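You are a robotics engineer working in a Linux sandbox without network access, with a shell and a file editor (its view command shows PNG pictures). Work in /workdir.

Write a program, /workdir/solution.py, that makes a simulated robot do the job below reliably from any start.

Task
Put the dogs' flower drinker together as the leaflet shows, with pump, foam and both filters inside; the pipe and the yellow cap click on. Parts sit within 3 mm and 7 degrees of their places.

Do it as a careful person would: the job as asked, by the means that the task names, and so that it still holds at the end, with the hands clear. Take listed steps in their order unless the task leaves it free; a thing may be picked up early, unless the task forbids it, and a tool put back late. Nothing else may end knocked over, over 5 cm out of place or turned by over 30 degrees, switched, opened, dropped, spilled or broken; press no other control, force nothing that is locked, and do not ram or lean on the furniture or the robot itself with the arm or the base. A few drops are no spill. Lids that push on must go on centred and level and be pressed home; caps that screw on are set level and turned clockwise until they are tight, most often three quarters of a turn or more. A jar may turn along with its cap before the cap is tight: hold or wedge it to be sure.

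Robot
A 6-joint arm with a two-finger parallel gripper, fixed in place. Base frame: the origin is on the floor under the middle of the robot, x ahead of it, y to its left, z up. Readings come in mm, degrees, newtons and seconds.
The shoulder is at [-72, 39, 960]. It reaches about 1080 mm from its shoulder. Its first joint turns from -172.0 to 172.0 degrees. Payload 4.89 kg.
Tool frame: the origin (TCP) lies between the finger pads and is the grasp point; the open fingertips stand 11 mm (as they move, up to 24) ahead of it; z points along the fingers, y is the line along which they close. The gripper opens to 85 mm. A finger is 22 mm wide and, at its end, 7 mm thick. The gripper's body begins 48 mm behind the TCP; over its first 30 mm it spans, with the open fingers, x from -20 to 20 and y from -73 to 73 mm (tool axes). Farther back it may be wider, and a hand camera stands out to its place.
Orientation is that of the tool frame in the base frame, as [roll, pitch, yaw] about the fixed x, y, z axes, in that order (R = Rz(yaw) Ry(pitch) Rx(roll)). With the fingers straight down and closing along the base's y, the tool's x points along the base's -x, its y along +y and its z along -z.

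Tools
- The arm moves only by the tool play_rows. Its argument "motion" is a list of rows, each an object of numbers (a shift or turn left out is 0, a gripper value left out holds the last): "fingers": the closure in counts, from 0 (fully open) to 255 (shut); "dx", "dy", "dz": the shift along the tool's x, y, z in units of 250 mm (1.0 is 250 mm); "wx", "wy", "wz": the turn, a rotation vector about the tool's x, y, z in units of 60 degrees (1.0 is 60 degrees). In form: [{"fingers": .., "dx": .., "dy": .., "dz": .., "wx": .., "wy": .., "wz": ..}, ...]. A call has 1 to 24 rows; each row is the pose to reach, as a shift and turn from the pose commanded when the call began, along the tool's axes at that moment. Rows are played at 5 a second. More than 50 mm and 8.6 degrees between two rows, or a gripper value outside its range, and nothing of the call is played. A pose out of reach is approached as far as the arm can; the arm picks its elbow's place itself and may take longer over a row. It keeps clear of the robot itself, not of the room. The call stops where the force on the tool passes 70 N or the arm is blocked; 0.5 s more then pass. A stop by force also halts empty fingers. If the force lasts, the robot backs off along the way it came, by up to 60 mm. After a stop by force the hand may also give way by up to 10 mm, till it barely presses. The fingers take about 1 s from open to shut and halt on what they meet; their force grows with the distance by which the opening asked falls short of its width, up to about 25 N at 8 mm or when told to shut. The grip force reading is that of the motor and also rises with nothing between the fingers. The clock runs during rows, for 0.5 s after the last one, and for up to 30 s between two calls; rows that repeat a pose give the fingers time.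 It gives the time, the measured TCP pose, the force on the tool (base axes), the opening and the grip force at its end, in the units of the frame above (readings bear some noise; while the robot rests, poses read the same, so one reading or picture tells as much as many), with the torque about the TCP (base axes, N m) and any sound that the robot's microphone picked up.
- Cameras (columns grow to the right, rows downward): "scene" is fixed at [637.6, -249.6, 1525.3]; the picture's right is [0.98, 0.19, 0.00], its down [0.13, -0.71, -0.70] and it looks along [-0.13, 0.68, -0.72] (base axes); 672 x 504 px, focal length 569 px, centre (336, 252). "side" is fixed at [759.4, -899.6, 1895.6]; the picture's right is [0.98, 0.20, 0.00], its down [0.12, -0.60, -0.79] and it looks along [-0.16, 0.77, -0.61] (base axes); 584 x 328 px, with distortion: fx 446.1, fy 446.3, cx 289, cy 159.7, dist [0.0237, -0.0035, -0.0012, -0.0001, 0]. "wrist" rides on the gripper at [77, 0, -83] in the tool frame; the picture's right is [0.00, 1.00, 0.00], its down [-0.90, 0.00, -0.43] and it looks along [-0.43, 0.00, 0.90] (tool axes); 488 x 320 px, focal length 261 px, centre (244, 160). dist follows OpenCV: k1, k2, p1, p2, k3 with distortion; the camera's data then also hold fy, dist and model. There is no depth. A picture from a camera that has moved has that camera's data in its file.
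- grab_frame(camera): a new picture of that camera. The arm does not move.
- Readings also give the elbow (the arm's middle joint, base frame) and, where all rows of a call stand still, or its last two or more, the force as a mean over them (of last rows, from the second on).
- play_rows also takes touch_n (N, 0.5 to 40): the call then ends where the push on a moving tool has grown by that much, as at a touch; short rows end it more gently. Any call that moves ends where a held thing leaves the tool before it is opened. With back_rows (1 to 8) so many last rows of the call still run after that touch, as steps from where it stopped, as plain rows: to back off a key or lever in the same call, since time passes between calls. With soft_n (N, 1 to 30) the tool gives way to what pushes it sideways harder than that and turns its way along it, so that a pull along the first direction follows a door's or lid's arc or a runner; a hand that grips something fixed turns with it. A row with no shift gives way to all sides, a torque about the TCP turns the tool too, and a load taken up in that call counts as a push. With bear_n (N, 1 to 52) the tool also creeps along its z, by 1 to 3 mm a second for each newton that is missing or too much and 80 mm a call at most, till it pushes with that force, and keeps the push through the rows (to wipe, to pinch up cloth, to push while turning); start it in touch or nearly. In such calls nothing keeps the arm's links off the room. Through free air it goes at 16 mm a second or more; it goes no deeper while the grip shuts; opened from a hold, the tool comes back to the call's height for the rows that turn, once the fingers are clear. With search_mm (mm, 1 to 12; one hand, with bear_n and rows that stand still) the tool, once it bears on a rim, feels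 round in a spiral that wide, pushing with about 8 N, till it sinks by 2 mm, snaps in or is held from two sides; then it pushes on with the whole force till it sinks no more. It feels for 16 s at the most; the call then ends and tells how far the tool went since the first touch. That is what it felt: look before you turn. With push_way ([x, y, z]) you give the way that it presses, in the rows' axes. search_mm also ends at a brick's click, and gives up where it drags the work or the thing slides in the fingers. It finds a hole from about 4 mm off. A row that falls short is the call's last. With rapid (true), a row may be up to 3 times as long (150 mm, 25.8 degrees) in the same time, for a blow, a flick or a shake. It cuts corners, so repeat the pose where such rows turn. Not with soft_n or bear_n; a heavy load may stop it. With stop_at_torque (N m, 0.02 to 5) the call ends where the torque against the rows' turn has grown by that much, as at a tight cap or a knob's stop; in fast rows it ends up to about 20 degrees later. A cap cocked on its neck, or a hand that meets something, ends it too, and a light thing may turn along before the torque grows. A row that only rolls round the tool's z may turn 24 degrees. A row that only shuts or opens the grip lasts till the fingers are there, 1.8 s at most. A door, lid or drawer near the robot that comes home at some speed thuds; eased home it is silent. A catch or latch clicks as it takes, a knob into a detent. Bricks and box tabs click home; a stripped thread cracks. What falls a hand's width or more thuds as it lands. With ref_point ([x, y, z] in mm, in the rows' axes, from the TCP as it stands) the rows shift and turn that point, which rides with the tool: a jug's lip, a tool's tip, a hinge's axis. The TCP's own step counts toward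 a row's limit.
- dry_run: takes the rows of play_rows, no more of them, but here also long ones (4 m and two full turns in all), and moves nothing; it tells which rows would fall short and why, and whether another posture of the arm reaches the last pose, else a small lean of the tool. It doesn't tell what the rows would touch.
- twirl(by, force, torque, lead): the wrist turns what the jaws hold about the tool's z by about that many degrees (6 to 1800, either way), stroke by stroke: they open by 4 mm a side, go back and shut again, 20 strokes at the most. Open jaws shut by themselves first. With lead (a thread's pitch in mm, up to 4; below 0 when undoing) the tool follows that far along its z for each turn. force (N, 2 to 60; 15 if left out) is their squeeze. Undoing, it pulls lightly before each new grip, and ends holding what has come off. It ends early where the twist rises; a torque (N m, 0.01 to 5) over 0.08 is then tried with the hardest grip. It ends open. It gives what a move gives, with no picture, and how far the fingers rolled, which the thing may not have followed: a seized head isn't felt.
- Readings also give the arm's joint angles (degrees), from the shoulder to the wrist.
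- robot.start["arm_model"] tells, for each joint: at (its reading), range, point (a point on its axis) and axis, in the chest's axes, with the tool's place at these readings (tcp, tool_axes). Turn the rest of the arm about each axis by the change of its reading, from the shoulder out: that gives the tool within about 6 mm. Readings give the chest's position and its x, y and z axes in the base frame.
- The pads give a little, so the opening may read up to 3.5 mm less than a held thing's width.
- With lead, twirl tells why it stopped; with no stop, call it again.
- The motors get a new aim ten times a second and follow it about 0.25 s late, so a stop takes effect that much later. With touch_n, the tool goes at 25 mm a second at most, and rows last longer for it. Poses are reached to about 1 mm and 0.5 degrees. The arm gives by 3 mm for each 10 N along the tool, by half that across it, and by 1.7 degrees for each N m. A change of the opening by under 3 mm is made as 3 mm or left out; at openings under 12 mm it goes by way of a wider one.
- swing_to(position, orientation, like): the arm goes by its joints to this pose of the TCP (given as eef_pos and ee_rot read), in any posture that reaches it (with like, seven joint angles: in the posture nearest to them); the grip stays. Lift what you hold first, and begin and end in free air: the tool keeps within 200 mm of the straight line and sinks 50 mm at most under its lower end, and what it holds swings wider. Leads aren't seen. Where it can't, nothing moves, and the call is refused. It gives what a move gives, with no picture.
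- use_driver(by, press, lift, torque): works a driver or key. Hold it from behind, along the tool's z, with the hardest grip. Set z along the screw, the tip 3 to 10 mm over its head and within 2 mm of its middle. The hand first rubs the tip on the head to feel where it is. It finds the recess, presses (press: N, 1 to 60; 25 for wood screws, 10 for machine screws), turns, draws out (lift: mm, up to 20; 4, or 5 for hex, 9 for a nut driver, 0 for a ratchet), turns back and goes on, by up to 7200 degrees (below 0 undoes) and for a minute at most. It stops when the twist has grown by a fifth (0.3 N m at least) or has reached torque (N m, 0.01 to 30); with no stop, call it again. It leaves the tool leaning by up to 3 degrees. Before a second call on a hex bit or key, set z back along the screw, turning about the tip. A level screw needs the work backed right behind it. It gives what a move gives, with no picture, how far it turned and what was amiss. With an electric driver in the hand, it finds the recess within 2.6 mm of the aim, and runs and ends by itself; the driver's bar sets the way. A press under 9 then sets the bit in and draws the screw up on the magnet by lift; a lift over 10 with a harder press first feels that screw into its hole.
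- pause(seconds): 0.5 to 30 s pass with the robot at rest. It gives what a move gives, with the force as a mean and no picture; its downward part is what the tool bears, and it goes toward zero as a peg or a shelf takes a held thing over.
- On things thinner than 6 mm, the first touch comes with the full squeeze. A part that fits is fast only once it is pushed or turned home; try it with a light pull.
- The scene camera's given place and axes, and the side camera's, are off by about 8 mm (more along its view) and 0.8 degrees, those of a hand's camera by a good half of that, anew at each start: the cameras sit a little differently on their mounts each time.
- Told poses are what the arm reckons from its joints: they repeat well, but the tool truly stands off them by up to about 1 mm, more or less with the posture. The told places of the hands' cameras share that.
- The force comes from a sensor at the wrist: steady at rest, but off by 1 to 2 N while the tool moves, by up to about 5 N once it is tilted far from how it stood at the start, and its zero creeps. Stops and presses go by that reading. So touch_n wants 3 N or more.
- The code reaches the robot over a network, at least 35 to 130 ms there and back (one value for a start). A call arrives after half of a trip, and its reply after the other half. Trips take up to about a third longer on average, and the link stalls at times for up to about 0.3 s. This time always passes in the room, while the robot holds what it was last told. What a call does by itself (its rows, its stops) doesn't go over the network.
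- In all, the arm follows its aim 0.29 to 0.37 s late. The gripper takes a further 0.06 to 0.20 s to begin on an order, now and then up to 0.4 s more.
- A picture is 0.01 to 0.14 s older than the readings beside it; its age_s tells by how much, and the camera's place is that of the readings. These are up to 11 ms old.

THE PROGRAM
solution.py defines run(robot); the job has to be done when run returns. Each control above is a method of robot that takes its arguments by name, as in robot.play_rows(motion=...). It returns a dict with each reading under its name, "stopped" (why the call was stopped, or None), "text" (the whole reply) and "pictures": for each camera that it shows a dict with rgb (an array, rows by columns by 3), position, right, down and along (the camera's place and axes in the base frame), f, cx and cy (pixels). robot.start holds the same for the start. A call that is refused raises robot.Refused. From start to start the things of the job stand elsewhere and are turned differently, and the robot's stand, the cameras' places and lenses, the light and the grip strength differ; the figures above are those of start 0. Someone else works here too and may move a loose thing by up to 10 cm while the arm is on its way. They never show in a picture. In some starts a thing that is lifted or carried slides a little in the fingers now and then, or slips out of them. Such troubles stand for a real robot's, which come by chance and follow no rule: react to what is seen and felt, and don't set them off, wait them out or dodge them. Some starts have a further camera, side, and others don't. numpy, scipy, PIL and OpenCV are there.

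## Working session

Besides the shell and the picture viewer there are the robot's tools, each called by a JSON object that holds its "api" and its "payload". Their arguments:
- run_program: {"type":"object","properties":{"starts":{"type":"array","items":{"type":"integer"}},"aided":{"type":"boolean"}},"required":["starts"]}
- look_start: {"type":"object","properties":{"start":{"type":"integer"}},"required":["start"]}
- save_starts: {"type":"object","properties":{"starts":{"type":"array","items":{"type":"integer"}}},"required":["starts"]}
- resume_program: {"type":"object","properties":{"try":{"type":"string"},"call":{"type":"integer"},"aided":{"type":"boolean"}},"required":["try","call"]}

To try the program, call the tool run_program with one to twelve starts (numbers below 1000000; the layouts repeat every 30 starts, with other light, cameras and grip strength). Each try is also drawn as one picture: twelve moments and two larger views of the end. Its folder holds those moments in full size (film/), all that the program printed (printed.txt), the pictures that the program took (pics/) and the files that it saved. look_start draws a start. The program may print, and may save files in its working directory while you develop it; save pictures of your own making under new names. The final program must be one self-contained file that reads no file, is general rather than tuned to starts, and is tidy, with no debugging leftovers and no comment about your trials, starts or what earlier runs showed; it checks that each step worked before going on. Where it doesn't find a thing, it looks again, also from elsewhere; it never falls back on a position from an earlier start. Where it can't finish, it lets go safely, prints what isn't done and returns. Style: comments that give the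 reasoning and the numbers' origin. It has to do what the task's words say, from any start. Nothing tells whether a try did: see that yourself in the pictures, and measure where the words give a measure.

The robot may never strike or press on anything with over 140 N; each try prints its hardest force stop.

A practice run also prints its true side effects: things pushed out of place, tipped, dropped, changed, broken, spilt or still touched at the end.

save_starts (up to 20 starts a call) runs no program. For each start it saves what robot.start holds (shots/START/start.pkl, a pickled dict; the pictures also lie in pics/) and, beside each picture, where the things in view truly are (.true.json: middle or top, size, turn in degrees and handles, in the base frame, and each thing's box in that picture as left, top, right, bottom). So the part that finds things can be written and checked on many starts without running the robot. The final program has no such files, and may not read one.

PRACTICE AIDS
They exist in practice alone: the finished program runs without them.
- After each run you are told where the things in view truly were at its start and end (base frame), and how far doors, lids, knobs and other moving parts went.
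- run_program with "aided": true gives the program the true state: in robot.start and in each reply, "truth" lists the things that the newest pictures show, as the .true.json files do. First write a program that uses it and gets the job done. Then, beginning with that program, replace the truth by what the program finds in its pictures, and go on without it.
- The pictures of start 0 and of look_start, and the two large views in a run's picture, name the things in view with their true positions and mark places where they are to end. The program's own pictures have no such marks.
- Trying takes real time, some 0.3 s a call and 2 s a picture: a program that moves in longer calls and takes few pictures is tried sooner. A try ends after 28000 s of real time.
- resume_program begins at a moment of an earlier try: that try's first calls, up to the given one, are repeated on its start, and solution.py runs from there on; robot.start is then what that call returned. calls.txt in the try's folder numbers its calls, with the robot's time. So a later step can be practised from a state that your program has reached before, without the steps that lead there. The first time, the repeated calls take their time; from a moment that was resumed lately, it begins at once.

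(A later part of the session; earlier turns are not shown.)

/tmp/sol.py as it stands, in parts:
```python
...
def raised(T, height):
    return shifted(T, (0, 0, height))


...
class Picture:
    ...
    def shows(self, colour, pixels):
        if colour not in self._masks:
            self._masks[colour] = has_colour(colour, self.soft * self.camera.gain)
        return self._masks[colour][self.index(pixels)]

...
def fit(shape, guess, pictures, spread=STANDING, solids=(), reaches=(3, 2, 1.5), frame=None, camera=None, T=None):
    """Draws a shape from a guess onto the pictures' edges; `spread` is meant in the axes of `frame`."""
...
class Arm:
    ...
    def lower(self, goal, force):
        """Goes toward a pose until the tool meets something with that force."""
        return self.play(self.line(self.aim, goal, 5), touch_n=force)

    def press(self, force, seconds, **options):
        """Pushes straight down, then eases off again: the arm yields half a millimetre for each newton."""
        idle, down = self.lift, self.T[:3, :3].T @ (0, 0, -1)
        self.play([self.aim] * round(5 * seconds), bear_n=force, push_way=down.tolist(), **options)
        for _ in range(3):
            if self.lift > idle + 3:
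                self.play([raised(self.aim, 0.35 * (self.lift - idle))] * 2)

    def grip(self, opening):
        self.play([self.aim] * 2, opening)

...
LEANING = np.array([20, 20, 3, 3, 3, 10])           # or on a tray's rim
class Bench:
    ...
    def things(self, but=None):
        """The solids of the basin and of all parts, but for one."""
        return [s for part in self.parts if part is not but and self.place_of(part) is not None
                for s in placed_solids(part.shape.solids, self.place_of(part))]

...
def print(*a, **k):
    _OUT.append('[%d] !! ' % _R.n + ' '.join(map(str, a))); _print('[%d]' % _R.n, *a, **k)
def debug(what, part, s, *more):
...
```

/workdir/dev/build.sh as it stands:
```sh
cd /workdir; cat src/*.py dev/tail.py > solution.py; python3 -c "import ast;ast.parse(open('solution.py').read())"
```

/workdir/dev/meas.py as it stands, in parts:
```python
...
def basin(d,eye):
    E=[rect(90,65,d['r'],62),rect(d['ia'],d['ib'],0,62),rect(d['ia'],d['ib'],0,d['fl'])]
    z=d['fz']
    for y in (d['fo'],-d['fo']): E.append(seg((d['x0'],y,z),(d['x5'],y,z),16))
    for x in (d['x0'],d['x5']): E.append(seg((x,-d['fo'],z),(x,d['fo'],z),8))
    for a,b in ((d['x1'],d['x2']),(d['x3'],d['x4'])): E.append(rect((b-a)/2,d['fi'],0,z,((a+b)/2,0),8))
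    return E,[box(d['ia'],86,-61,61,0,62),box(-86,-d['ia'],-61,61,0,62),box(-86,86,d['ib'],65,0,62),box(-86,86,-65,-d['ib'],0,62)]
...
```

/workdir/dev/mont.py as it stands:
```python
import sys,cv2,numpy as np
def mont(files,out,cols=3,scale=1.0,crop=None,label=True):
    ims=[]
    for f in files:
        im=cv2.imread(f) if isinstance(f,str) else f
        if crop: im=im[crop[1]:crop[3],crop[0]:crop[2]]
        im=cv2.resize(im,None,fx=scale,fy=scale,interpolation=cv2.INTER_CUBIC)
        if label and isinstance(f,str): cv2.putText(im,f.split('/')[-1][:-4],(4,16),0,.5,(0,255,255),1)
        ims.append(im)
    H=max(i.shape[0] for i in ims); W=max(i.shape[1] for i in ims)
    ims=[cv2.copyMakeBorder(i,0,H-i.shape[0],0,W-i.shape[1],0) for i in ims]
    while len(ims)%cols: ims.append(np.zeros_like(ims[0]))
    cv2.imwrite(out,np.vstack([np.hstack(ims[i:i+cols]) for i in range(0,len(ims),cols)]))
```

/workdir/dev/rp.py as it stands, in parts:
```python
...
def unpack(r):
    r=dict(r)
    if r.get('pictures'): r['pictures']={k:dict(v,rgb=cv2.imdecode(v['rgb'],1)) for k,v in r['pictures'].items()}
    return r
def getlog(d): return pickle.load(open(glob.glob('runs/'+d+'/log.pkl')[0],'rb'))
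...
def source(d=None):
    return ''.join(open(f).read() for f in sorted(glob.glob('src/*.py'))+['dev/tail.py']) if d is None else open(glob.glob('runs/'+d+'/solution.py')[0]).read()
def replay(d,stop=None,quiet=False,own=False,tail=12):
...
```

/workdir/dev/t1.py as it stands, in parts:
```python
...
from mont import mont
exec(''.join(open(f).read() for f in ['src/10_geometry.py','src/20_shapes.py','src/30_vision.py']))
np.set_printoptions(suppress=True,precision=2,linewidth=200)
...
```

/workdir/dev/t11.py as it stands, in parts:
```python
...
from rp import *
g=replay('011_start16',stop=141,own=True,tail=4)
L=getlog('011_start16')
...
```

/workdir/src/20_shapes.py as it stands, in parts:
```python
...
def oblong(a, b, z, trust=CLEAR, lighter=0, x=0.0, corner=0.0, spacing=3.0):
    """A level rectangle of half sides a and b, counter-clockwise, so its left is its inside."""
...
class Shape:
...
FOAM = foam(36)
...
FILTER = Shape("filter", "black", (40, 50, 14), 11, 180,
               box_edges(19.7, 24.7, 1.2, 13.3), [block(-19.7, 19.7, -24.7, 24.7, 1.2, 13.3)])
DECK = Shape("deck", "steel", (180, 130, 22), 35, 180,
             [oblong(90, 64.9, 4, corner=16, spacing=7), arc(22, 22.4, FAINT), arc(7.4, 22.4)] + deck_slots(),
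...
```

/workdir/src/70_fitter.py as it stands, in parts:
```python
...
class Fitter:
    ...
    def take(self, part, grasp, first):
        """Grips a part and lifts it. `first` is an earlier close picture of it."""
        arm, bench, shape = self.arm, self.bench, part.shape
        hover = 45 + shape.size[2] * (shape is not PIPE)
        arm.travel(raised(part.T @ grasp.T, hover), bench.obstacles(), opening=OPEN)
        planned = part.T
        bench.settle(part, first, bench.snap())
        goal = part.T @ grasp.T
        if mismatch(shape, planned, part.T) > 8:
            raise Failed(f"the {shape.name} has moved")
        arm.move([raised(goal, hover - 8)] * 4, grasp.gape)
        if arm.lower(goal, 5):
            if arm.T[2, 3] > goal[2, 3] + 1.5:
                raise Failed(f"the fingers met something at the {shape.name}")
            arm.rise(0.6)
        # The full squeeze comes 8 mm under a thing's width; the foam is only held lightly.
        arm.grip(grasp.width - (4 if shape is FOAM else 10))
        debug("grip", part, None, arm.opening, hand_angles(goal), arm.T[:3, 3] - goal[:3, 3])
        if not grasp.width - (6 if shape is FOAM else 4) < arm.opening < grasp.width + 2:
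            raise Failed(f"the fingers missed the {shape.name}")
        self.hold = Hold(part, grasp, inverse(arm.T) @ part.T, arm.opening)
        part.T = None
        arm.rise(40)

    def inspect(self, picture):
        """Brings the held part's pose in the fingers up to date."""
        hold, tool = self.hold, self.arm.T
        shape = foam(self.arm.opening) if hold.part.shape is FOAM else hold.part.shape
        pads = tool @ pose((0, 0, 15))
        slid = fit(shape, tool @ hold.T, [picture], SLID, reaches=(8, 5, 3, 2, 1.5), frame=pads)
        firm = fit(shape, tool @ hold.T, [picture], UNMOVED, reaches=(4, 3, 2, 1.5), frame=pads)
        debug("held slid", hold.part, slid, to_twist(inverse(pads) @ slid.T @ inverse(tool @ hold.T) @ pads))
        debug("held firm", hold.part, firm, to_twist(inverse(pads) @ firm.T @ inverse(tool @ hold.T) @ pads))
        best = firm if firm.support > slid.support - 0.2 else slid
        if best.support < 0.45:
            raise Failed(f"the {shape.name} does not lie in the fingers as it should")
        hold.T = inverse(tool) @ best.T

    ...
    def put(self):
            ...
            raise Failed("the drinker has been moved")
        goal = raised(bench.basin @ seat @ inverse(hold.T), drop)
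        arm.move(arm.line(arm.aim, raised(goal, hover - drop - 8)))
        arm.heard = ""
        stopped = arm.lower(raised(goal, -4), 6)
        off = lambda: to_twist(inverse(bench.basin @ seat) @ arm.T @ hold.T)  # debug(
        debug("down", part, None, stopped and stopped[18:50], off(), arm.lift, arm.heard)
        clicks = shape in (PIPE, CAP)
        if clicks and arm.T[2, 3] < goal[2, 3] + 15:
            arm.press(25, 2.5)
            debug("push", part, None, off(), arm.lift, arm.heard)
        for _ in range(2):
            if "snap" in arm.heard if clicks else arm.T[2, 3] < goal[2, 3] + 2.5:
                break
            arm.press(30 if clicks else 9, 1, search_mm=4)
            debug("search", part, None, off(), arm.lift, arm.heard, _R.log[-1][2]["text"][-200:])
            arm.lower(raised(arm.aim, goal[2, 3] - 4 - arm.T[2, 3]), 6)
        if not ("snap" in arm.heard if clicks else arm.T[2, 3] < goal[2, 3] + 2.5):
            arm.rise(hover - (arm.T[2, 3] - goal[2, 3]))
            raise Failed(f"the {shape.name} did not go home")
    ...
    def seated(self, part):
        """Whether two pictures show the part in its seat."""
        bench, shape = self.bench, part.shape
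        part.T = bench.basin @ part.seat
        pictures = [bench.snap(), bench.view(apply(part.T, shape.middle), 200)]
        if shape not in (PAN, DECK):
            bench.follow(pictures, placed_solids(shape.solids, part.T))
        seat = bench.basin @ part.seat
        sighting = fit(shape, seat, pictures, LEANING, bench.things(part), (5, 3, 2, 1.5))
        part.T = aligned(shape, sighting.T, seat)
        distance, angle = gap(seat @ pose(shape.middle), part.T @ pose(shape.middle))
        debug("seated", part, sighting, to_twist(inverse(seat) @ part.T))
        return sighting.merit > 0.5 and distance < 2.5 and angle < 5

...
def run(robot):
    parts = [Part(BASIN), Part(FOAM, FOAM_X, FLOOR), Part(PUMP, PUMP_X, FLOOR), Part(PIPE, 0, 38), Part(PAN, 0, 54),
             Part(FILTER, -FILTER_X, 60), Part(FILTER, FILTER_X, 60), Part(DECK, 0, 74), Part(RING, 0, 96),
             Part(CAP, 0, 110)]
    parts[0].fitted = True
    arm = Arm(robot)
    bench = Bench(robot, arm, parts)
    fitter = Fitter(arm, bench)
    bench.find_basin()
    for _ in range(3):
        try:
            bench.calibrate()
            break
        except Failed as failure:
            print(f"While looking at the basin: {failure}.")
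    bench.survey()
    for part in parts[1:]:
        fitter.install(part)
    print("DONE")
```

View /workdir/v/a.png

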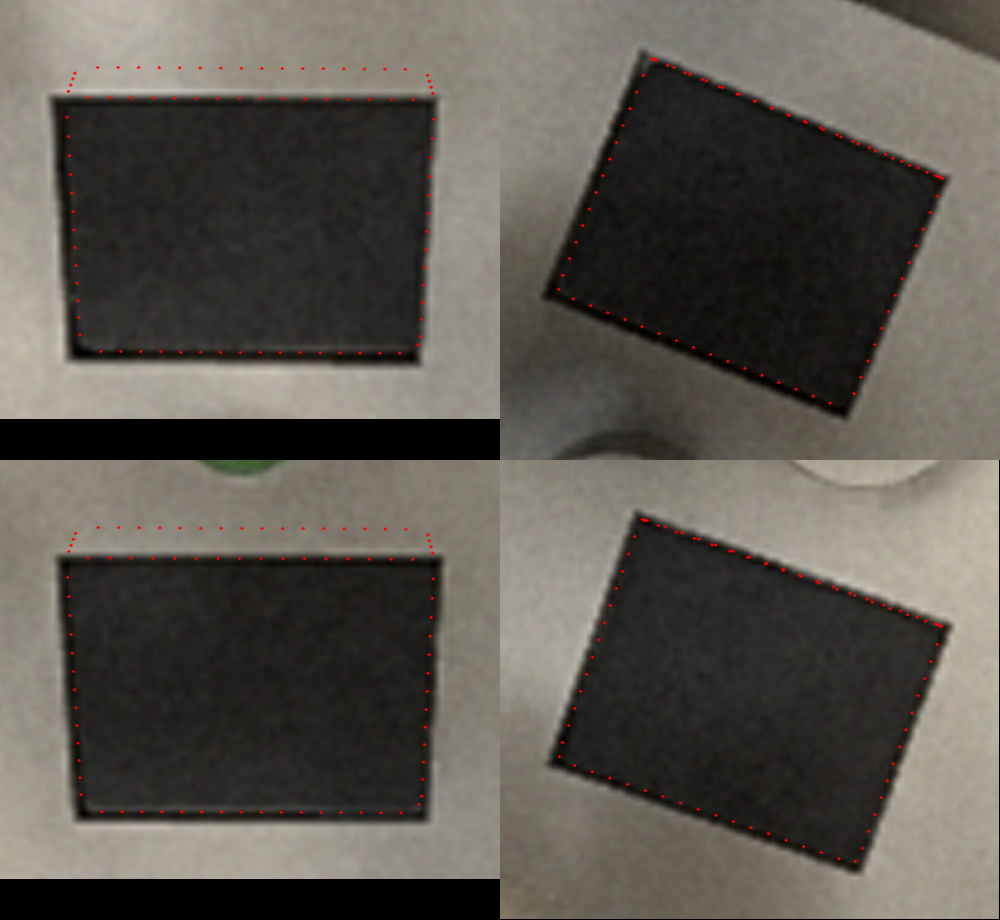

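```bash
cd /workdir && python3 - <<'E'
import re
def sub(f,a,b,n=1):
    s=open(f).read(); assert s.count(a)>=1,(f,a); open(f,'w').write(s.replace(a,b) if n==0 else s.replace(a,b,n))
sub('src/20_shapes.py','DECK = Shape(','''# A filter in its pocket ends flush and is as dark as the gap round it: only the pocket's outline shows.
FLUSH_FILTER = Shape("filter", "black", FILTER.size, 11, 180, [oblong(20.7, 25.7, 14.2)], FILTER.solids)
DECK = Shape(''')
f='src/70_fitter.py'
sub(f,'''        # The full squeeze comes 8 mm under a thing's width; the foam is only held lightly.
        arm.grip(grasp.width - (4 if shape is FOAM else 10))''','''        arm.grip(grasp.width - 10)      # the full squeeze comes 8 mm under a thing's width''')
sub(f,"(6 if shape is FOAM else 4)","(9 if shape is FOAM else 4)")
sub(f,"slid.support - 0.2","slid.support - 0.1")
sub(f,'''        if clicks and arm.T[2, 3] < goal[2, 3] + 15:
            arm.press(25, 2.5)
            debug("push", part, None, off(), arm.lift, arm.heard)
''','''        for _ in range(3):
            if clicks and "snap" not in arm.heard and arm.T[2, 3] < goal[2, 3] + 15:
                arm.lower(raised(arm.aim, -10), 7)
                debug("push", part, None, off(), arm.lift, arm.heard)
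''')
sub(f,'''        sighting = fit(shape, seat, pictures, LEANING, bench.things(part), (5, 3, 2, 1.5))''','''        sighting = fit(FLUSH_FILTER if shape is FILTER else shape, seat, pictures, LEANING, bench.things(part), (5, 3, 2, 1.5))''')
E
sh dev/build.sh; export OMP_NUM_THREADS=1; grep -n "pipe" runs/011_start16/debug.txt runs/011_start29/debug.txt | cut -c1-200; python3 - <<'E'
import sys; sys.path[:0]=['dev']
from rp import *
g=replay('011_start16',stop=141,own=True,tail=1)
b=g['self'].bench if hasattr(g['self'],'bench') else g['self']
L=getlog('011_start16')
h={}; exec(source(),h)
for pair,x in (((120,122),-50.2),((137,139),50.2)):
    ps=[h['Picture'](unpack(L[i][2])['pictures']['wrist'],b.cameras['wrist']) for i in pair]
    T=b.basin@h['pose']((x,0,60))
    s=h['fit'](h['FLUSH_FILTER'],T,ps,h['LEANING'],(),(5,3,2,1.5)); print(s.merit,s.support,s.colour,h['to_twist'](np.linalg.inv(T)@s.T))
E
```

```text
runs/011_start16/debug.txt:14:[17] survey pipe m0.88 s0.88 c0.90 v1.00 at [428.1 516.3 754.4] err [-1.9  0.3  1.4] tilt 93/93
runs/011_start16/debug.txt:45:[67] close pipe m0.91 s0.91 c0.90 v1.00 at [426.6 519.3 754.6] err [-0.4  1.3  2.6] tilt 93/93
runs/011_start16/debug.txt:46:[69] settle pipe m0.88 s0.88 c0.90 v1.00 at [426.9 519.  752.3] err [-0.1  1.   0.3] tilt 93/93 free 0.87 [-1.1 -0.  -0.1 -0.  -1.4  0. ] True
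runs/011_start16/debug.txt:47:[72] grip pipe 14.0 [ 47.6 -40.2  -0. ] [-0.3  0.5  0.6]
runs/011_start16/debug.txt:48:[75] held slid pipe m0.83 s0.83 c0.72 v0.79 at [602.  432.3 861.9] err [-2.   0.3 -0.1] tilt 1/2 [ 1.6  1.5 -1.   0.2 -1.7 -0.5]
runs/011_start16/debug.txt:49:[75] held firm pipe m0.79 s0.79 c0.78 v0.70 at [603.1 432.6 861.7] err [-0.9  0.6 -0.3] tilt 1/0 [ 0.7  1.1 -0.  -0.  -0.  -0. ]
runs/011_start16/debug.txt:51:[77] down pipe the force on the tool changed by [ 0.7  0.   1.5  0.  -0.3 -0.2] 1.0 
runs/011_start16/debug.txt:53:[80] push pipe [ 0.5 -0.5 -0.2 -0.2 -0.3  0.1] 3.1 snap
runs/011_start16/debug.txt:55:[85] seated pipe m0.76 s0.76 c0.95 v1.00 at [603.9 432.3 818. ] err [-1.1  1.3  0. ] tilt 0/0 [ 0.2  0.5  0.6  0.3 -0.1 -0. ]
runs/011_start29/debug.txt:14:[17] survey pipe m0.85 s0.85 c0.92 v1.00 at [393.  377.4 752.8] err [ 1.  -0.6 -0.2] tilt 93/93
runs/011_start29/debug.txt:39:[54] close pipe m0.94 s0.94 c0.90 v1.00 at [391.9 374.9 753.7] err [ 0.9 -0.1  1.7] tilt 93/92
runs/011_start29/debug.txt:40:[56] settle pipe m0.81 s0.81 c0.93 v1.00 at [391.7 374.6 752.5] err [ 0.7 -0.4  0.5] tilt 93/93 free 0.88 [-0.6  0.  -0.1  0.  -1.7 -0. ] True
runs/011_start29/debug.txt:41:[59] grip pipe 13.9 [-22.3 -40.2   0. ] [0.1 0.3 0.7]
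runs/011_start29/debug.txt:42:[63] held slid pipe m0.87 s0.87 c0.78 v0.83 at [537.9 261.3 860.4] err [-0.1 -0.7  0.4] tilt 1/1 [ 1.7 -0.7  0.3  0.2 -0.7 -0.1]
runs/011_start29/debug.txt:43:[63] held firm pipe m0.88 s0.88 c0.76 v0.83 at [537.9 261.3 860.4] err [-0.1 -0.7  0.4] tilt 1/0 [ 1.5 -0.8  0.3  0.   0.  -0. ]
runs/011_start29/debug.txt:45:[65] down pipe the force on the tool changed by [ 0.5  0.1  1.5 -0.2 -0.3 -0.1] 3.6 
runs/011_start29/debug.txt:47:[67] push pipe [  0.4  -0.2 -12.1  -0.3  -0.5  -0.1] 6.1 snap
runs/011_start29/debug.txt:49:[72] seated pipe m0.77 s0.77 c0.95 v1.00 at [537.7 262.1 818.5] err [0.7 0.1 0.5] tilt 0/0 [ 0.2 -0.1  0.8  0.1 -0.   0. ]
[25] At the foam: a move was stopped in row 3: the held thing left the tool; the commanded pose is now the measured one.
[139] The filter does not sit right.
-> End('end')
[139] !! The filter does not sit right.
1.0 1.0 0.9838709677419355 [ 0.4 -0.6 -0.1  0.5  0.2  0. ]
1.0 1.0 1.0 [ 0.1 -0.1  0.2 -0.1  0.4  0.1]
```

{"api": "run_program", "payload": {"starts": [16,29,3], "aided": true}}

```text
start 16: the program ran to its end; ended at 466 s after 222 calls; force stops 0; side effects: none; picture: runs/012_start16/film.png
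truly, at the start (base frame, mm): drinker basin middle [605.0, 431.0, 771.0], turned 18.0 degrees; drinker pump middle [279.0, 603.0, 764.0], turned 2.0 degrees; filter foam middle [376.0, 587.0, 759.0], turned 79.0 degrees; filter pan middle [420.0, 722.0, 760.0], turned -32.0 degrees; charcoal filter middle [716.0, 294.0, 751.0], turned -55.0 degrees; charcoal filter middle [730.0, 215.0, 751.0], turned -54.0 degrees; drinking deck middle [885.0, 299.0, 755.0], turned -54.0 degrees; daisy ring middle [832.0, 168.0, 751.0], turned -54.0 degrees; riser pipe middle [430.0, 516.0, 753.0], turned 49.0 degrees; spout cap middle [809.0, 249.0, 752.0], turned 31.0 degrees
truly, at the end (base frame, mm): drinker basin middle [605.0, 431.0, 771.0], turned 18.0 degrees; drinker pump middle [597.0, 428.0, 768.0], turned 18.0 degrees; filter foam middle [550.0, 413.0, 763.0], turned 17.0 degrees; filter pan middle [604.0, 430.0, 810.0], turned 18.0 degrees; charcoal filter middle [556.0, 415.0, 806.0], turned 18.0 degrees; charcoal filter middle [652.0, 445.0, 806.0], turned 17.0 degrees; drinking deck middle [604.0, 429.0, 825.0], turned 17.0 degrees; daisy ring middle [605.0, 430.0, 843.0], turned -27.0 degrees; riser pipe middle [605.0, 430.0, 818.0], turned -124.0 degrees; spout cap middle [605.0, 430.0, 859.0], turned 45.0 degrees; drinker leaflet middle [859.0, 641.0, 873.0], turned -45.0 degrees; drinker parts tray middle [825.0, 255.0, 746.0], turned -54.0 degrees; drinker parts tray middle [388.0, 671.0, 748.0], turned -32.0 degrees
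[85] At the pipe: the pipe did not go home.
[222] DONE
[222] cpu 22 calls 222

start 29: the program ran to its end; ended at 297 s after 173 calls; force stops 0; side effects: none; picture: runs/012_start29/film.png
truly, at the start (base frame, mm): drinker basin middle [537.0, 262.0, 771.0], turned 151.0 degrees; drinker pump middle [254.0, 470.0, 764.0], turned 101.0 degrees; filter foam middle [303.0, 373.0, 759.0], turned 144.0 degrees; filter pan middle [386.0, 534.0, 760.0], turned 158.0 degrees; charcoal filter middle [653.0, 123.0, 751.0], turned 37.0 degrees; charcoal filter middle [690.0, 74.0, 751.0], turned -50.0 degrees; drinking deck middle [818.0, 128.0, 755.0], turned -49.0 degrees; daisy ring middle [736.0, -53.0, 751.0], turned 14.0 degrees; riser pipe middle [392.0, 378.0, 753.0], turned -23.0 degrees; spout cap middle [743.0, 51.0, 752.0], turned 140.0 degrees; drinker leaflet middle [786.0, 520.0, 873.0], turned -44.0 degrees; drinker parts tray middle [368.0, 476.0, 748.0], turned -41.0 degrees
truly, at the end (base frame, mm): drinker basin middle [537.0, 262.0, 771.0], turned 151.0 degrees; drinker pump middle [545.0, 257.0, 768.0], turned 151.0 degrees; filter foam middle [587.0, 234.0, 763.0], turned -29.0 degrees; filter pan middle [537.0, 262.0, 810.0], turned 151.0 degrees; charcoal filter middle [493.0, 286.0, 806.0], turned -28.0 degrees; charcoal filter middle [581.0, 237.0, 806.0], turned -28.0 degrees; drinking deck middle [538.0, 261.0, 825.0], turned -29.0 degrees; daisy ring middle [537.0, 261.0, 843.0], turned 61.0 degrees; riser pipe middle [538.0, 261.0, 818.0], turned -126.0 degrees; spout cap middle [538.0, 261.0, 859.0], turned 171.0 degrees; drinker leaflet middle [786.0, 520.0, 873.0], turned -44.0 degrees; drinker parts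 tray middle [762.0, 78.0, 746.0], turned -49.0 degrees; drinker parts tray middle [368.0, 476.0, 748.0], turned -41.0 degrees
[173] DONE
[173] cpu 19 calls 173

start 3: the program ran to its end; ended at 220 s after 113 calls; force stops 0; side effects: none; picture: runs/012_start3/film.png
truly, at the start (base frame, mm): drinker basin middle [555.0, 416.0, 771.0], turned -138.0 degrees; drinker pump middle [248.0, 602.0, 764.0], turned -171.0 degrees; filter foam middle [312.0, 466.0, 759.0], turned -99.0 degrees; filter pan middle [385.0, 626.0, 760.0], turned -45.0 degrees; charcoal filter middle [712.0, 177.0, 751.0], turned -136.0 degrees; charcoal filter middle [628.0, 137.0, 751.0], turned 51.0 degrees; drinking deck middle [796.0, 240.0, 755.0], turned -53.0 degrees; daisy ring middle [745.0, 108.0, 751.0], turned -53.0 degrees; riser pipe middle [393.0, 455.0, 753.0], turned -129.0 degrees; spout cap middle [660.0, 241.0, 752.0], turned -16.0 degrees; drinker parts tray middle [736.0, 195.0, 746.0], turned -53.0 degrees
truly, at the end (base frame, mm): drinker basin middle [555.0, 416.0, 771.0], turned -138.0 degrees; drinker pump middle [560.0, 421.0, 768.0], turned -138.0 degrees; filter foam middle [597.0, 454.0, 763.0], turned -138.0 degrees; filter pan middle [385.0, 626.0, 760.0], turned -45.0 degrees; charcoal filter middle [712.0, 177.0, 751.0], turned -136.0 degrees; charcoal filter middle [628.0, 137.0, 751.0], turned 51.0 degrees; drinking deck middle [796.0, 240.0, 755.0], turned -53.0 degrees; daisy ring middle [745.0, 108.0, 751.0], turned -53.0 degrees; riser pipe middle [355.0, 509.0, 752.0], turned 33.0 degrees; spout cap middle [660.0, 241.0, 752.0], turned -16.0 degrees; drinker leaflet middle [674.0, 685.0, 873.0], turned -45.0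 degrees; drinker parts tray middle [343.0, 584.0, 748.0], turned -45.0 degrees; drinker parts tray middle [736.0, 195.0, 746.0], turned -53.0 degrees
[69] At the pipe: the fingers met something at the pipe.
[79] At the pipe: the fingers met something at the pipe.
[89] At the pipe: the fingers met something at the pipe.
[99] At the pipe: the fingers met something at the pipe.
[109] At the pipe: the fingers met something at the pipe.
[113] Traceback (most recent call last):
  File "solution.py", line 1322, in run
    try: _run(_R)
         ~~~~^^^^
  File "solution.py", line 1275, in run
    fitter.install(part)
    ~~~~~~~~~~~~~~^^^^^^
  File "solution.py", line 1255, in install
    raise Failed(f"the {part.shape.name} could not be fitted")
<run_path>.Failed: the pipe could not be fitted

[113] cpu 18 calls 113
```

```bash
cd /workdir && sed -n '44,200p' runs/012_start16/debug.txt | grep -v "follow\|filter" | cut -c1-230; echo; grep "pipe\|deck\|daisy\|cap\|foam" runs/012_start29/debug.txt | grep -v "survey\|close" | cut -c1-200; echo; grep "pipe\|>>" runs/012_start3/debug.txt | cut -c1-200 | head -14
```

```text
[74] held slid pipe m0.91 s0.91 c0.87 v0.82 at [602.6 432.5 860.6] err [-1.4  0.5 -0.4] tilt 1/1 [ 0.6  1.1 -0.5 -0.5  0.8  0.3]
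[74] held firm pipe m0.85 s0.85 c0.85 v0.83 at [603.  432.8 860.3] err [-1.   0.8 -0.7] tilt 1/1 [ 0.7  1.2 -0.  -0.2  0.   0.2]
[76] down pipe the force on the tool changed by [-0.1 -0.6  1.8 -0.1 -0.2 -0.1] 1.6 
[77] push pipe [-0.4 -0.6  1.8 -0.1 -0.2 -0.1] 1.3 
[78] push pipe [-0.5 -0.5  1.7 -0.1 -0.3 -0.1] 1.3 
[79] push pipe [-0.1 -0.3  1.6 -0.1 -0.6 -0.1] 0.7 
[81] search pipe [ 2.1 -0.6 -0.5  0.  -0.2 -1.4] 2.5  4.2]
elbow: [287.9, 118.1, 1298.9]
joints allow a turn about the tool's z of: [180.0, -170.0]
chest position: [-0.0, -0.1, 960.0]
chest axes: [[1.0, 0.0, 0.0001], [0.0, 1.0, 0.0], [-0.0001, 0.0, 1.0]]
[83] search pipe [ 2.9 -2.1 -3.   0.3 -0.8 -2.8] 6.0  about the tool's z of: [170.0, -170.0]
the tool went since the first touch: [1.0, -0.5, -2.3]
chest position: [-0.0, -0.1, 960.0]
chest axes: [[1.0, 0.0, 0.0001], [0.0, 1.0, 0.0], [-0.0001, 0.0, 1.0]]
[85] !! At the pipe: the pipe did not go home.
[95] close pipe m0.90 s0.90 c0.90 v1.00 at [367.5 590.4 754.5] err [-0.5  0.4  2.5] tilt 93/93
[97] settle pipe m0.80 s0.80 c0.90 v1.00 at [367.7 590.6 752.2] err [-0.3  0.6  0.2] tilt 93/93 free 0.87 [-1.   0.  -0.1  0.  -1.3 -0. ] True
[100] grip pipe 14.0 [-160.2  -48.2   -0. ] [0.1 0.9 0.1]
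[104] held slid pipe m0.88 s0.88 c0.78 v0.82 at [603.1 432.6 861. ] err [-1.9  0.6  0. ] tilt 1/1 [ 0.8  0.5  0.1 -0.4  0.5  0.3]
[104] held firm pipe m0.87 s0.87 c0.78 v0.82 at [603.1 432.7 861. ] err [-1.9  0.7 -0. ] tilt 1/0 [ 0.9  0.6  0.  -0.2  0.   0.2]
[106] down pipe the force on the tool changed by [ 1.   0.4  9.3 -0.1 -0.2 -0.1] -0.2 
[107] push pipe [ 0.7  0.4  1.3 -0.1 -0.4 -0.1] 1.9 
[108] push pipe [ 0.5  0.5  1.3  0.  -0.4 -0.1] 1.4 
[109] >> stopped in row 3: the force on the tool changed by as much as was asked; the commanded pose now lies on the row's line, as far along as the tool got | snap
[109] push pipe [ 0.3  0.5  0.5  0.  -0.3 -0.1] -1.4 snap
[114] seated pipe m0.81 s0.81 c0.91 v1.00 at [603.4 431.9 818.2] err [-1.6  0.9  0.2] tilt 0/1 [-1.1 -0.   0.8 -0.2  0.7 -0. ]
[116] close pan m0.99 s0.99 c0.87 v0.96 at [418.8 722.3 760.7] err [-1.2  0.3  0.7] tilt 0/0
[118] settle pan m0.99 s0.99 c0.89 v0.99 at [418.6 722.4 759.9] err [-1.4  0.4 -0.1] tilt 0/0 free 0.99 [-0.   0.   0.5  0.   0.   0. ] True
[121] grip pan 32.0 [57.9  0.  -0. ] [-0.4 -0.1  0.7]
[124] held slid pan m0.95 s0.95 c0.86 v0.72 at [603.9 432.3 890.1] err [-0.1  0.3  0.1] tilt 1/1 [-0.1  0.4  3.7 -0.1  0.2 -5.8]
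[124] held firm pan m0.40 s0.40 c0.81 v0.70 at [604.4 431.2 893.4] err [ 0.4 -0.8  3.4] tilt 1/0 [ 1.2  0.3  0.4  0.  -0.  -0.1]
[126] down pan  the force on the tool changed b [-0.4  0.4  0.5 -0.   0.  -0.2] -1.5 
[131] seated pan m0.99 s0.99 c0.89 v0.89 at [603.6 432.3 810. ] err [-0.4  1.3 -0. ] tilt 0/0 [-0.3  0.5  0.1  0.3 -0.1 -0. ]
[167] close deck m0.98 s0.98 c0.97 v1.00 at [884.6 300.8 754.8] err [-0.4  1.8 -0.2] tilt 0/0
[169] settle deck m0.97 s0.97 c0.93 v1.00 at [884.8 300.8 754.4] err [-0.2  1.8 -0.6] tilt 0/0 free 0.97 [-0.   0.   0.2  0.1  0.1 -0. ] True
[172] grip deck 42.5 [20.6  0.   0. ] [-0.3  0.4 -0.2]
[175] held slid deck m0.97 s0.97 c1.00 v0.73 at [602.9 432.5 884.4] err [-0.1  0.5  0.4] tilt 0/0 [-0.6  0.9  4.4 -0.3  0.2 -0.1]
[175] held firm deck m0.48 s0.48 c0.99 v0.73 at [603.7 431.9 887. ] err [ 0.7 -0.1  3. ] tilt 0/1 [ 0.1  0.1  1.8  0.6  0.1 -0.4]
[177] down deck  the force on the tool changed b [ 0.5  0.1 19.  -0.2  0.2  0.3] 1.1 
[178] >> stopped in row 5: it sank and bears again, or is held from two sides; the commanded pose is now the measured one | None
[178] search deck [-0.7  1.4 13.5 -1.1  0.1 -0.6] 2.1  ion: [0.1, -0.1, 960.0]
chest axes: [[1.0, 0.0, 0.0], [0.0, 1.0, 0.0], [0.0, 0.0, 1.0]]
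stopped in row 5: it sank and bears again, or is held from two sides; the commanded pose is now the measured one
[180] >> stopped in row 5: it sank and bears again, or is held from two sides; the commanded pose is now the measured one | None
[180] search deck [-0.9  0.2  0.3 -0.6  0.3 -0.6] 0.2  ion: [0.1, -0.1, 960.0]
chest axes: [[1.0, 0.0, 0.0], [0.0, 1.0, 0.0], [0.0, 0.0, 1.0]]
stopped in row 5: it sank and bears again, or is held from two sides; the commanded pose is now the measured one
[186] seated deck m0.99 s0.99 c0.93 v0.93 at [602.8 432.8 824.1] err [-0.2  0.8 -0.9] tilt 0/0 [-0.5  0.3 -0.3  0.2 -0.  -0.9]
[188] close daisy m1.00 s1.00 c0.77 v1.00 at [831.9 169.7 750.8] err [-0.1  1.7 -0.2] tilt 0/1
[190] settle daisy m0.97 s0.97 c0.77 v1.00 at [832.1 169.9 750.4] err [ 0.1  1.9 -0.6] tilt 0/0 free 0.99 [-0.  -0.   0.4 -0.2  0.2  0. ] True
[193] grip daisy 57.2 [13.1  0.  -0. ] [-0.1  0.5  0.1]
[196] held slid daisy m0.87 s0.89 c0.69 v0.98 at [603.6 433.6 885. ] err [-0.4  0.6 -0. ] tilt 0/1 [-0.5  0.9 -0.4  0.3  0.4  0.5]
[196] held firm daisy m0.79 s0.80 c0.69 v0.98 at [603.8 433.7 884.7] err [-0.2  0.7 -0.3] tilt 0/0 [-0.7  0.9 -0.1  0.   0.1  0.1]
[198] down daisy the force on the tool changed by [ 0.1 -0.5 14.4 -0.3 -0.2  0.1] 1.1 
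[199] >> stopped in row 5: it sank and bears again, or is held from two sides; the commanded pose is now the measured one | None
[199] search daisy [ 0.3 -3.4  0.2  0.1 -0.1  0.1] 1.8  ion: [0.1, -0.1, 960.0]
chest axes: [[1.0, 0.0, 0.0], [0.0, 1.0, 0.0], [0.0, 0.0, 1.0]]
stopped in row 5: it sank and bears again, or is held from two sides; the commanded pose is now the measured one
[205] seated daisy m0.93 s0.93 c0.77 v1.00 at [604.  430.8 843.1] err [-1.   0.8  0.1] tilt 0/1 [ 0.2  0.2  0.6 -0.3  0.5  1.6]
[207] close cap m0.95 s0.95 c1.00 v1.00 at [808.  250.  752.6] err [-1.   1.   0.6] tilt 0/1
[209] settle cap m0.94 s0.94 c1.00 v1.00 at [808.1 250.  751.9] err [-0.9  1.  -0.1] tilt 0/0 free 0.96 [ 0.  -0.   0.3 -0.2 -0.2 -0. ] True
[212] grip cap 22.5 [17.6  0.   0. ] [-0.1  0.2  0.2]
[215] held slid cap m0.83 s0.87 c0.67 v0.70 at [603.4 431.9 886. ] err [-0.6  0.9 -1. ] tilt 0/0 [-0.9  1.   0.   0.1  0.  -0. ]
[215] held firm cap m0.81 s0.87 c0.65 v0.70 at [603.3 431.9 886.1] err [-0.7  0.9 -0.9] tilt 0/0 [-0.8  1.1 -0.1  0.   0.  -0. ]
[217] >> stopped in row 5: the force on the tool changed by as much as was asked; the commanded pose now lies on the row's line, as far along as the tool got | snap
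[217] down cap the force on the tool changed by [ 0.7 -0.   0.6  0.1 -0.2 -0.2] -0.6 snap
[222] seated cap m0.88 s0.88 c0.97 v1.00 at [604.6 431.1 858. ] err [-0.4  1.1 -1. ] tilt 0/0 [ 0.8  0.6  0.1  0.3 -0.1  0. ]
[222] !! DONE
[222] !! cpu 22 calls 222

[21] settle foam m0.99 s0.99 c0.83 v1.00 at [303.6 373.6 758.7] err [ 0.6  0.6 -0.3] tilt 0/0 free 0.97 [-0.2 -0.4  1.5 -1.5  0.9  0. ] True
[24] grip foam 29.1 [144.4   0.   -0. ] [0.1 0.1 0.4]
[28] held slid foam m0.81 s0.81 c0.95 v0.84 at [590.3 233.7 838.3] err [0.3 0.7 1.3] tilt 0/1 [-1.1  0.7 -1.7 -0.3 -0.3  0.2]
[28] held firm foam m0.72 s0.72 c0.97 v0.84 at [590.9 233.2 837.4] err [0.9 0.2 0.4] tilt 0/0 [-1.8  0.6 -0.8 -0.1 -0.1  0.1]
[30] down foam  the force on the tool changed b [ 0.2 -0.1  0.2 -0.1  0.2 -0.1] 0.5 
[35] seated foam m0.87 s0.87 c0.87 v1.00 at [588.8 234.3 763.3] err [1.8 0.3 0.3] tilt 0/2 [-0.7 -0.3  0.6 -0.5  1.8 -0. ]
[56] settle pipe m0.80 s0.80 c0.93 v1.00 at [391.7 374.7 752.5] err [ 0.7 -0.3  0.5] tilt 93/93 free 0.88 [-0.6  0.  -0.1  0.  -1.6 -0. ] True
[59] grip pipe 13.9 [-22.5 -40.2   0. ] [-0.  -0.1  0.5]
[63] held slid pipe m0.89 s0.89 c0.82 v0.67 at [538.1 261.1 860.7] err [-0.9 -0.9  0.7] tilt 1/1 [ 1.1 -0.2  0.4  0.4 -0.8 -0.4]
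[63] held firm pipe m0.85 s0.85 c0.78 v0.67 at [538.  261.  860.9] err [-1.  -1.   0.9] tilt 1/0 [ 0.8 -0.4  0.3  0.2 -0.  -0.2]
[65] down pipe the force on the tool changed by [ 0.3 -0.4  1.8  0.1 -0.3 -0.3] 3.8 
[66] push pipe [ 0.1 -0.1  0.4  0.2 -0.1 -0.3] 0.8 snap
[71] seated pipe m0.87 s0.87 c0.96 v1.00 at [537.9 261.9 817.7] err [ 0.9 -0.1 -0.3] tilt 0/0 [ 0.   0.2  0.   0.4  0.1 -0. ]
[126] settle deck m0.98 s0.98 c0.96 v0.99 at [819.1 128.  754.7] err [ 1.1  0.  -0.3] tilt 0/0 free 0.98 [ 0.   0.   0.1  0.2 -0.1  0. ] True
[129] grip deck 44.0 [10.9  0.   0. ] [ 0.   0.6 -0.1]
[132] held slid deck m0.92 s0.92 c0.97 v0.62 at [538.2 261.4 889.5] err [1.2 0.4 0.5] tilt 0/0 [-0.2  0.2 -1.  -0.  -0.3  0. ]
[132] held firm deck m0.92 s0.92 c0.97 v0.62 at [538.3 261.4 889.4] err [1.3 0.4 0.4] tilt 0/0 [-0.3  0.2 -0.9 -0.  -0.1  0. ]
[134] down deck  the force on the tool changed b [ 0.3  0.4  0.7  0.3 -0.   0.2] 0.9 
[139] seated deck m0.99 s0.99 c0.93 v0.94 at [538.7 261.6 824.7] err [ 0.7  0.6 -0.3] tilt 0/1 [-0.2 -0.4  0.  -0.5  0.2 -0. ]
[143] settle daisy m0.99 s0.99 c0.78 v1.00 at [737.7 -52.4 750.7] err [ 1.7  0.6 -0.3] tilt 0/0 free 0.99 [ 0.  -0.  -0.1 -0.1 -0.1  0. ] True
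[146] grip daisy 57.4 [-8.5 -0.   0. ] [ 0.3  0.7 -0.1]
[149] held slid daisy m0.89 s0.89 c0.71 v0.95 at [537.8 261.  886.3] err [0.8 0.  1.3] tilt 1/1 [ 0.6 -0.1 -1.7  0.3  0.8 -0.1]
[149] held firm daisy m0.88 s0.88 c0.72 v0.95 at [538.5 261.7 885.1] err [1.5 0.7 0.1] tilt 1/0 [-0.3 -0.  -0.5  0.  -0.1  0. ]
[149] follow deck m0.98 s0.98 c1.00 v0.65 at [538.6 261.5 824.7] err [ 0.6  0.5 -0.3] tilt 0/0 [-0.2 -0.1  0.  -0.  -0.  -0. ]
[151] down daisy the force on the tool changed by [ 0.3 -0.1  0.1  0.2  0.1 -0. ] 0.4 
[156] follow deck m0.99 s0.99 c1.00 v0.82 at [538.8 261.4 824.7] err [ 0.8  0.4 -0.3] tilt 0/0 [-0.2 -0.1  0.  -0.   0.   0. ]
[156] seated daisy m0.93 s0.93 c0.78 v1.00 at [538.1 261.5 843.1] err [1.1 0.5 0.1] tilt 0/1 [ 0.7  0.4  0.4  0.5 -0.3 -0.6]
[160] settle cap m0.95 s0.95 c1.00 v1.00 at [744.1  51.6 752.2] err [1.1 0.6 0.2] tilt 0/0 free 0.93 [ 0.2  0.1  0.3  1.  -1.4 -0. ] True
[163] grip cap 22.9 [0.1 0.  0. ] [ 0.3 -0.1 -0.1]
[166] held slid cap m0.93 s0.93 c0.87 v0.70 at [539.3 261.  886.5] err [ 1.3  0.  -0.5] tilt 0/0 [ 0.2 -0.8 -0.1  0.1 -0.2 -0. ]
[166] held firm cap m0.93 s0.93 c0.87 v0.70 at [539.3 261.  886.5] err [ 1.3  0.  -0.5] tilt 0/0 [ 0.2 -0.8  0.   0.  -0.  -0. ]
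[166] follow deck m0.98 s0.98 c0.99 v0.68 at [538.6 261.4 824.7] err [ 0.6  0.4 -0.3] tilt 0/0 [ 0.1  0.1  0.  -0.  -0.  -0. ]
[168] down cap the force on the tool changed by [ 0.6  0.1  0.4 -0.   0.1 -0.3] -0.6 snap
[173] follow deck m0.99 s0.99 c1.00 v0.83 at [538.7 261.4 824.7] err [ 0.7  0.4 -0.3] tilt 0/0 [-0.1 -0.   0.  -0.   0.  -0. ]
[173] seated cap m0.92 s0.92 c0.95 v1.00 at [538.5 261.5 858.4] err [ 0.5  0.5 -0.6] tilt 0/1 [ 0.4 -0.1  0.2 -0.7 -1.2 -0. ]

[17] survey pipe m0.97 s0.97 c0.88 v1.00 at [391.8 456.1 754.9] err [-1.2  1.1  1.9] tilt 93/93
[53] close pipe m0.97 s0.97 c0.91 v1.00 at [393.6 454.9 754.9] err [-0.4  0.9  1.9] tilt 93/92
[55] settle pipe m0.96 s0.96 c0.93 v1.00 at [393.6 454.8 752.5] err [-0.4  0.8 -0.5] tilt 93/93 free 0.94 [-0.9  0.  -0.1  0.  -0.7 -0. ] True
[58] grip pipe 19.9 [49.2  6.2  0. ] [-0.4  0.1  0.1]
[65] close pipe m1.00 s1.00 c0.90 v1.00 at [355.5 510.6 754.3] err [0.5 1.6 2.3] tilt 93/93
[67] settle pipe m0.96 s0.96 c0.90 v1.00 at [355.8 510.4 752.5] err [0.8 1.4 0.5] tilt 93/93 free 0.96 [-0.6  0.  -0.1  0.  -0.9 -0. ] True
[69] !! At the pipe: the fingers met something at the pipe.
[75] close pipe m0.98 s0.98 c0.90 v1.00 at [355.3 510.8 754.4] err [0.3 1.8 2.4] tilt 93/93
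[77] settle pipe m0.96 s0.96 c0.91 v1.00 at [355.7 510.3 752.5] err [0.7 1.3 0.5] tilt 93/93 free 0.91 [-1.  -0.  -0.1 -0.  -1.1  0. ] True
[79] !! At the pipe: the fingers met something at the pipe.
[85] close pipe m0.99 s0.99 c0.90 v1.00 at [355.3 510.7 754.4] err [0.3 1.7 2.4] tilt 93/92
[87] settle pipe m0.95 s0.95 c0.92 v1.00 at [355.6 510.4 752.5] err [0.6 1.4 0.5] tilt 93/93 free 0.92 [-0.2 -0.  -0.1 -0.  -1.3  0. ] True
[89] !! At the pipe: the fingers met something at the pipe.
[95] close pipe m0.97 s0.97 c0.90 v1.00 at [355.3 510.8 754.2] err [0.3 1.8 2.2] tilt 93/92
```

View /workdir/runs/012_start16/film.png

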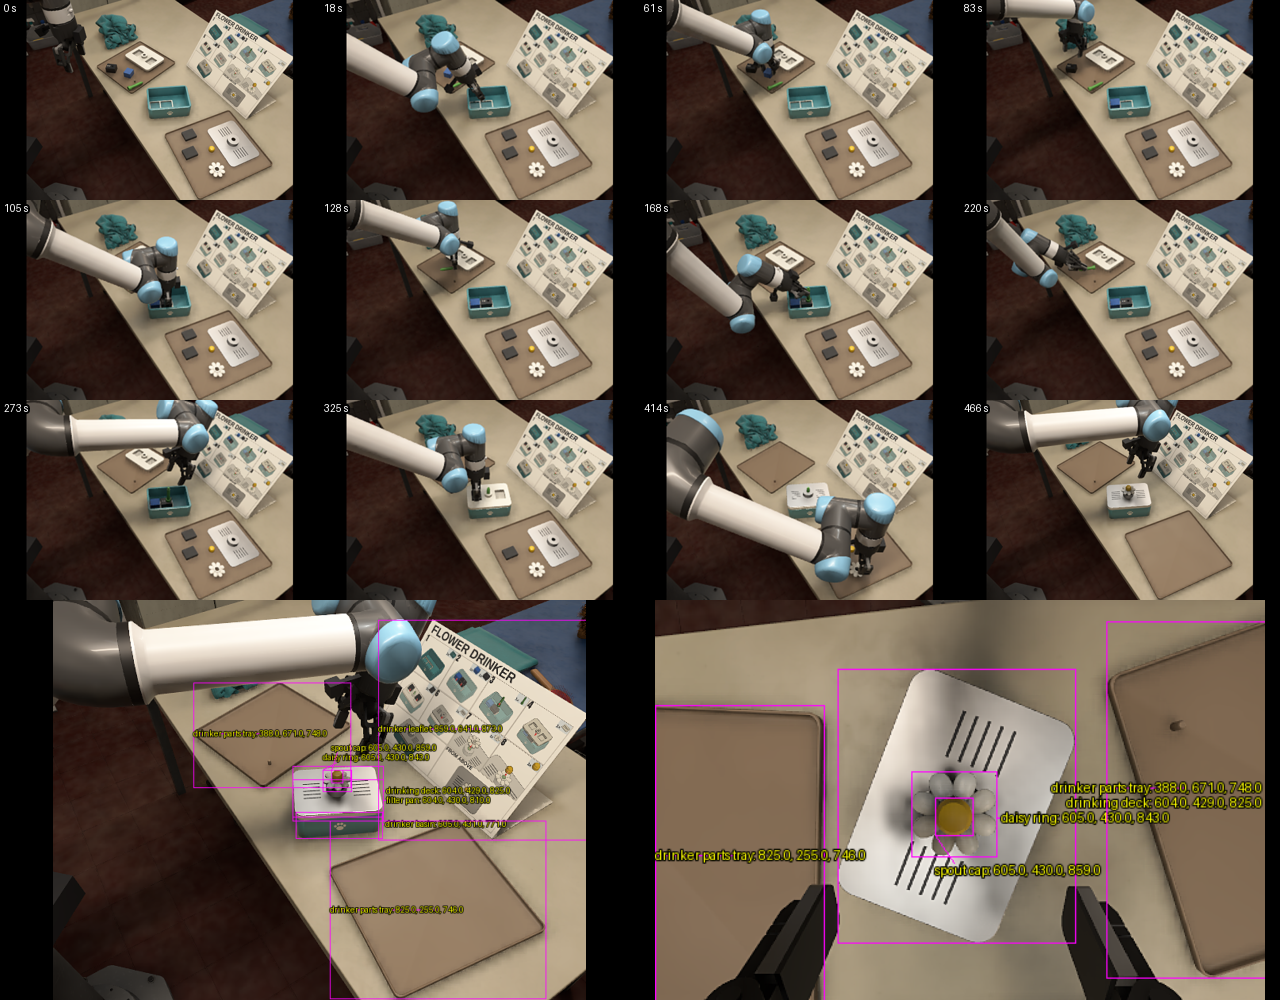

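```bash
cd /workdir && export OMP_NUM_THREADS=1; sed -n '18,44p' runs/012_start16/debug.txt | grep "pipe\|!!\|>>" | cut -c1-200; python3 - <<'E'
import sys; sys.path[:0]=['dev']
from rp import *
np.set_printoptions(suppress=True,precision=1)
def show(d,rng):
    L=getlog(d)
    for i in rng:
        n,k,r=L[i]
        if n=='grab_frame': print(i,n); continue
        print(i,n,len(k.get('motion',[])),{a:b for a,b in k.items() if a not in('motion','push_way')},np.array(r['eef_pos']),np.array(r['contact_force']),np.array(r['ft_torque'])*10,r['gripper_width'],r['time_s'],(r['stopped'] or '')[:90],r.get('heard'))
show('012_start16',range(75,86)); show('012_start16',range(105,111)); print(); show('012_start3',range(66,72))
print(getlog('012_start16')[80][2]['text'])
E
```

```text
[53] close pipe m0.86 s0.86 c0.89 v1.00 at [431.9 514.7 754.3] err [-1.1  0.7  2.3] tilt 93/92
[55] settle pipe m0.90 s0.90 c0.85 v1.00 at [431.9 514.6 752.2] err [-1.1  0.6  0.2] tilt 93/93 free 0.90 [-0.1 -0.  -0.1 -0.  -1.8  0. ] True
[58] grip pipe 19.2 [50.3 -0.2  0. ] [-0.3  0.4  0.1]
[65] close pipe m0.96 s0.96 c0.90 v1.00 at [372.4 592.3 754.3] err [-0.6  0.3  2.3] tilt 93/93
[67] settle pipe m0.74 s0.74 c0.93 v1.00 at [372.5 592.9 752.2] err [-0.5  0.9  0.2] tilt 93/93 free 0.80 [-1.3  0.  -0.1  0.  -0.6 -0. ] True
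[70] grip pipe 14.0 [-158.6  -48.2   -0. ] [ 0.2 -0.1  0. ]
[74] held slid pipe m0.91 s0.91 c0.87 v0.82 at [602.6 432.5 860.6] err [-1.4  0.5 -0.4] tilt 1/1 [ 0.6  1.1 -0.5 -0.5  0.8  0.3]
75 play_rows 1 {} [587.9 420.3 879.1] [ 0.6 -1.   0.4] [0.6 1.3 1.9] 14.0 163.6  None
76 play_rows 8 {'touch_n': 6} [587.8 420.1 844.9] [ 0.9 -1.1  1.6] [1.1 0.8 2.2] 14.0 166.2 stopped in row 8: the force on the tool changed by as much as was asked; the commanded pos None
77 play_rows 3 {'touch_n': 7} [587.6 420.  844.9] [ 1.9 -0.9  1.3] [1.4 1.2 2.5] 14.0 167.5 stopped in row 3: the force on the tool changed by as much as was asked; the commanded pos None
78 play_rows 3 {'touch_n': 7} [587.4 419.9 844.8] [ 1.7 -1.   1.3] [1.3 0.5 2.3] 14.0 168.8 stopped in row 3: the force on the tool changed by as much as was asked; the commanded pos None
79 play_rows 3 {'touch_n': 7} [587.3 420.  844.6] [ 1.2 -0.9  0.7] [1.6 0.  2.2] 14.0 170.1 stopped in row 3: the force on the tool changed by as much as was asked; the commanded pos None
80 play_rows 5 {'bear_n': 30, 'search_mm': 4} [589.6 422.  842.1] [0.8 1.1 8.4] [3.5 0.  2.8] 13.5 187.5  None
81 play_rows 2 {} [589.5 421.5 842.6] [1.2 0.4 2.5] [2.5 0.2 2.4] 13.5 188.8  None
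82 play_rows 1 {'touch_n': 6} [589.4 421.1 842.3] [0.8 0.8 7.8] [ 2.4 -0.1  2.1] 13.5 189.8  None
83 play_rows 5 {'bear_n': 30, 'search_mm': 4} [590.3 420.5 839.9] [0.8 3.  6. ] [ 3.2 -0.4  1.9] 14.0 206.8  None
84 play_rows 1 {'touch_n': 6} [590.1 420.5 839.8] [0.3 2.3 7.7] [ 3.3 -0.5  1.9] 14.0 207.9  None
85 play_rows 4 {} [591.1 419.8 883.6] [ 0.9 -0.8 -1.1] [1.  0.5 1.7] 14.0 209.5  None
105 play_rows 1 {} [588.1 420.  879.3] [ 0.3 -0.7 -1. ] [ 1.  -0.2  1.7] 14.0 259.8  None
106 play_rows 9 {'touch_n': 6} [588.7 421.5 852.3] [ 0.8 -0.8 -0.2] [0.6 1.  1.8] 14.0 262.1 stopped in row 9: the force on the tool changed by as much as was asked; the commanded pos None
107 play_rows 3 {'touch_n': 7} [588.2 421.2 844.2] [ 0.8 -1.5  1.9] [1.7 0.1 2.3] 14.0 263.5  None
108 play_rows 3 {'touch_n': 7} [588.  421.1 844.2] [ 1.4 -0.4  1.4] [0.9 0.7 1.8] 14.0 264.8 stopped in row 3: the force on the tool changed by as much as was asked; the commanded pos None
109 play_rows 3 {'touch_n': 7} [587.9 421.1 843.5] [ 1.3 -0.6 -1.4] [1.4 0.2 1.8] 14.0 266.1 stopped in row 3: the force on the tool changed by as much as was asked; the commanded pos snap
110 play_rows 2 {} [587.9 421.2 843.5] [ 0.9 -0.6 -0.7] [0.7 0.7 1.6] 24.5 267.5  None

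66 play_rows 20 {} [372.3 490.8 817.5] [-0.1 -0.7 -0.8] [ 0.5  0.3 -0.4] 84.7 132.5  None
67 grab_frame
68 play_rows 4 {} [373.2 489.5 807.4] [-0.2 -0.6 -1. ] [ 0.7  0.6 -0.7] 24.5 134.2  None
69 play_rows 8 {'touch_n': 5} [372.4 489.9 773. ] [-0.5 -0.5 -1.2] [ 0.6  0.6 -0.9] 24.5 136.7 stopped in row 8: the force on the tool changed by as much as was asked; the commanded pos None
70 play_rows 2 {} [372.4 490.  773. ] [-0.2 -0.3 -1.1] [ 0.5  0.8 -0.7] 32.4 138.0  None
71 play_rows 4 {} [372.4 489.8 813.3] [-0.3 -0.4 -1.8] [ 1.   0.9 -0.6] 32.4 139.6  None
time_s: 187.5
eef_pos: [589.6, 422.0, 842.1]
ee_rot: [-179.6, 45.8, -148.3]
contact_force: [0.8, 1.1, 8.4]
mean force: [0.74, -0.86, 7.23]
ft_torque: [0.35, 0.0, 0.28]
gripper_width: 13.5
grasp_force: 31.8
joint angles: [25.7, 37.5, 0.0, 118.5, 201.7, 86.2, -4.1]
elbow: [290.0, 119.1, 1297.0]
joints allow a turn about the tool's z of: [180.0, -170.0]
the tool went since the first touch: [1.9, 1.2, -2.4]
chest position: [-0.1, -0.2, 960.0]
chest axes: [[1.0, 0.0, 0.0002], [0.0, 1.0, 0.0001], [-0.0002, -0.0001, 1.0]]
```

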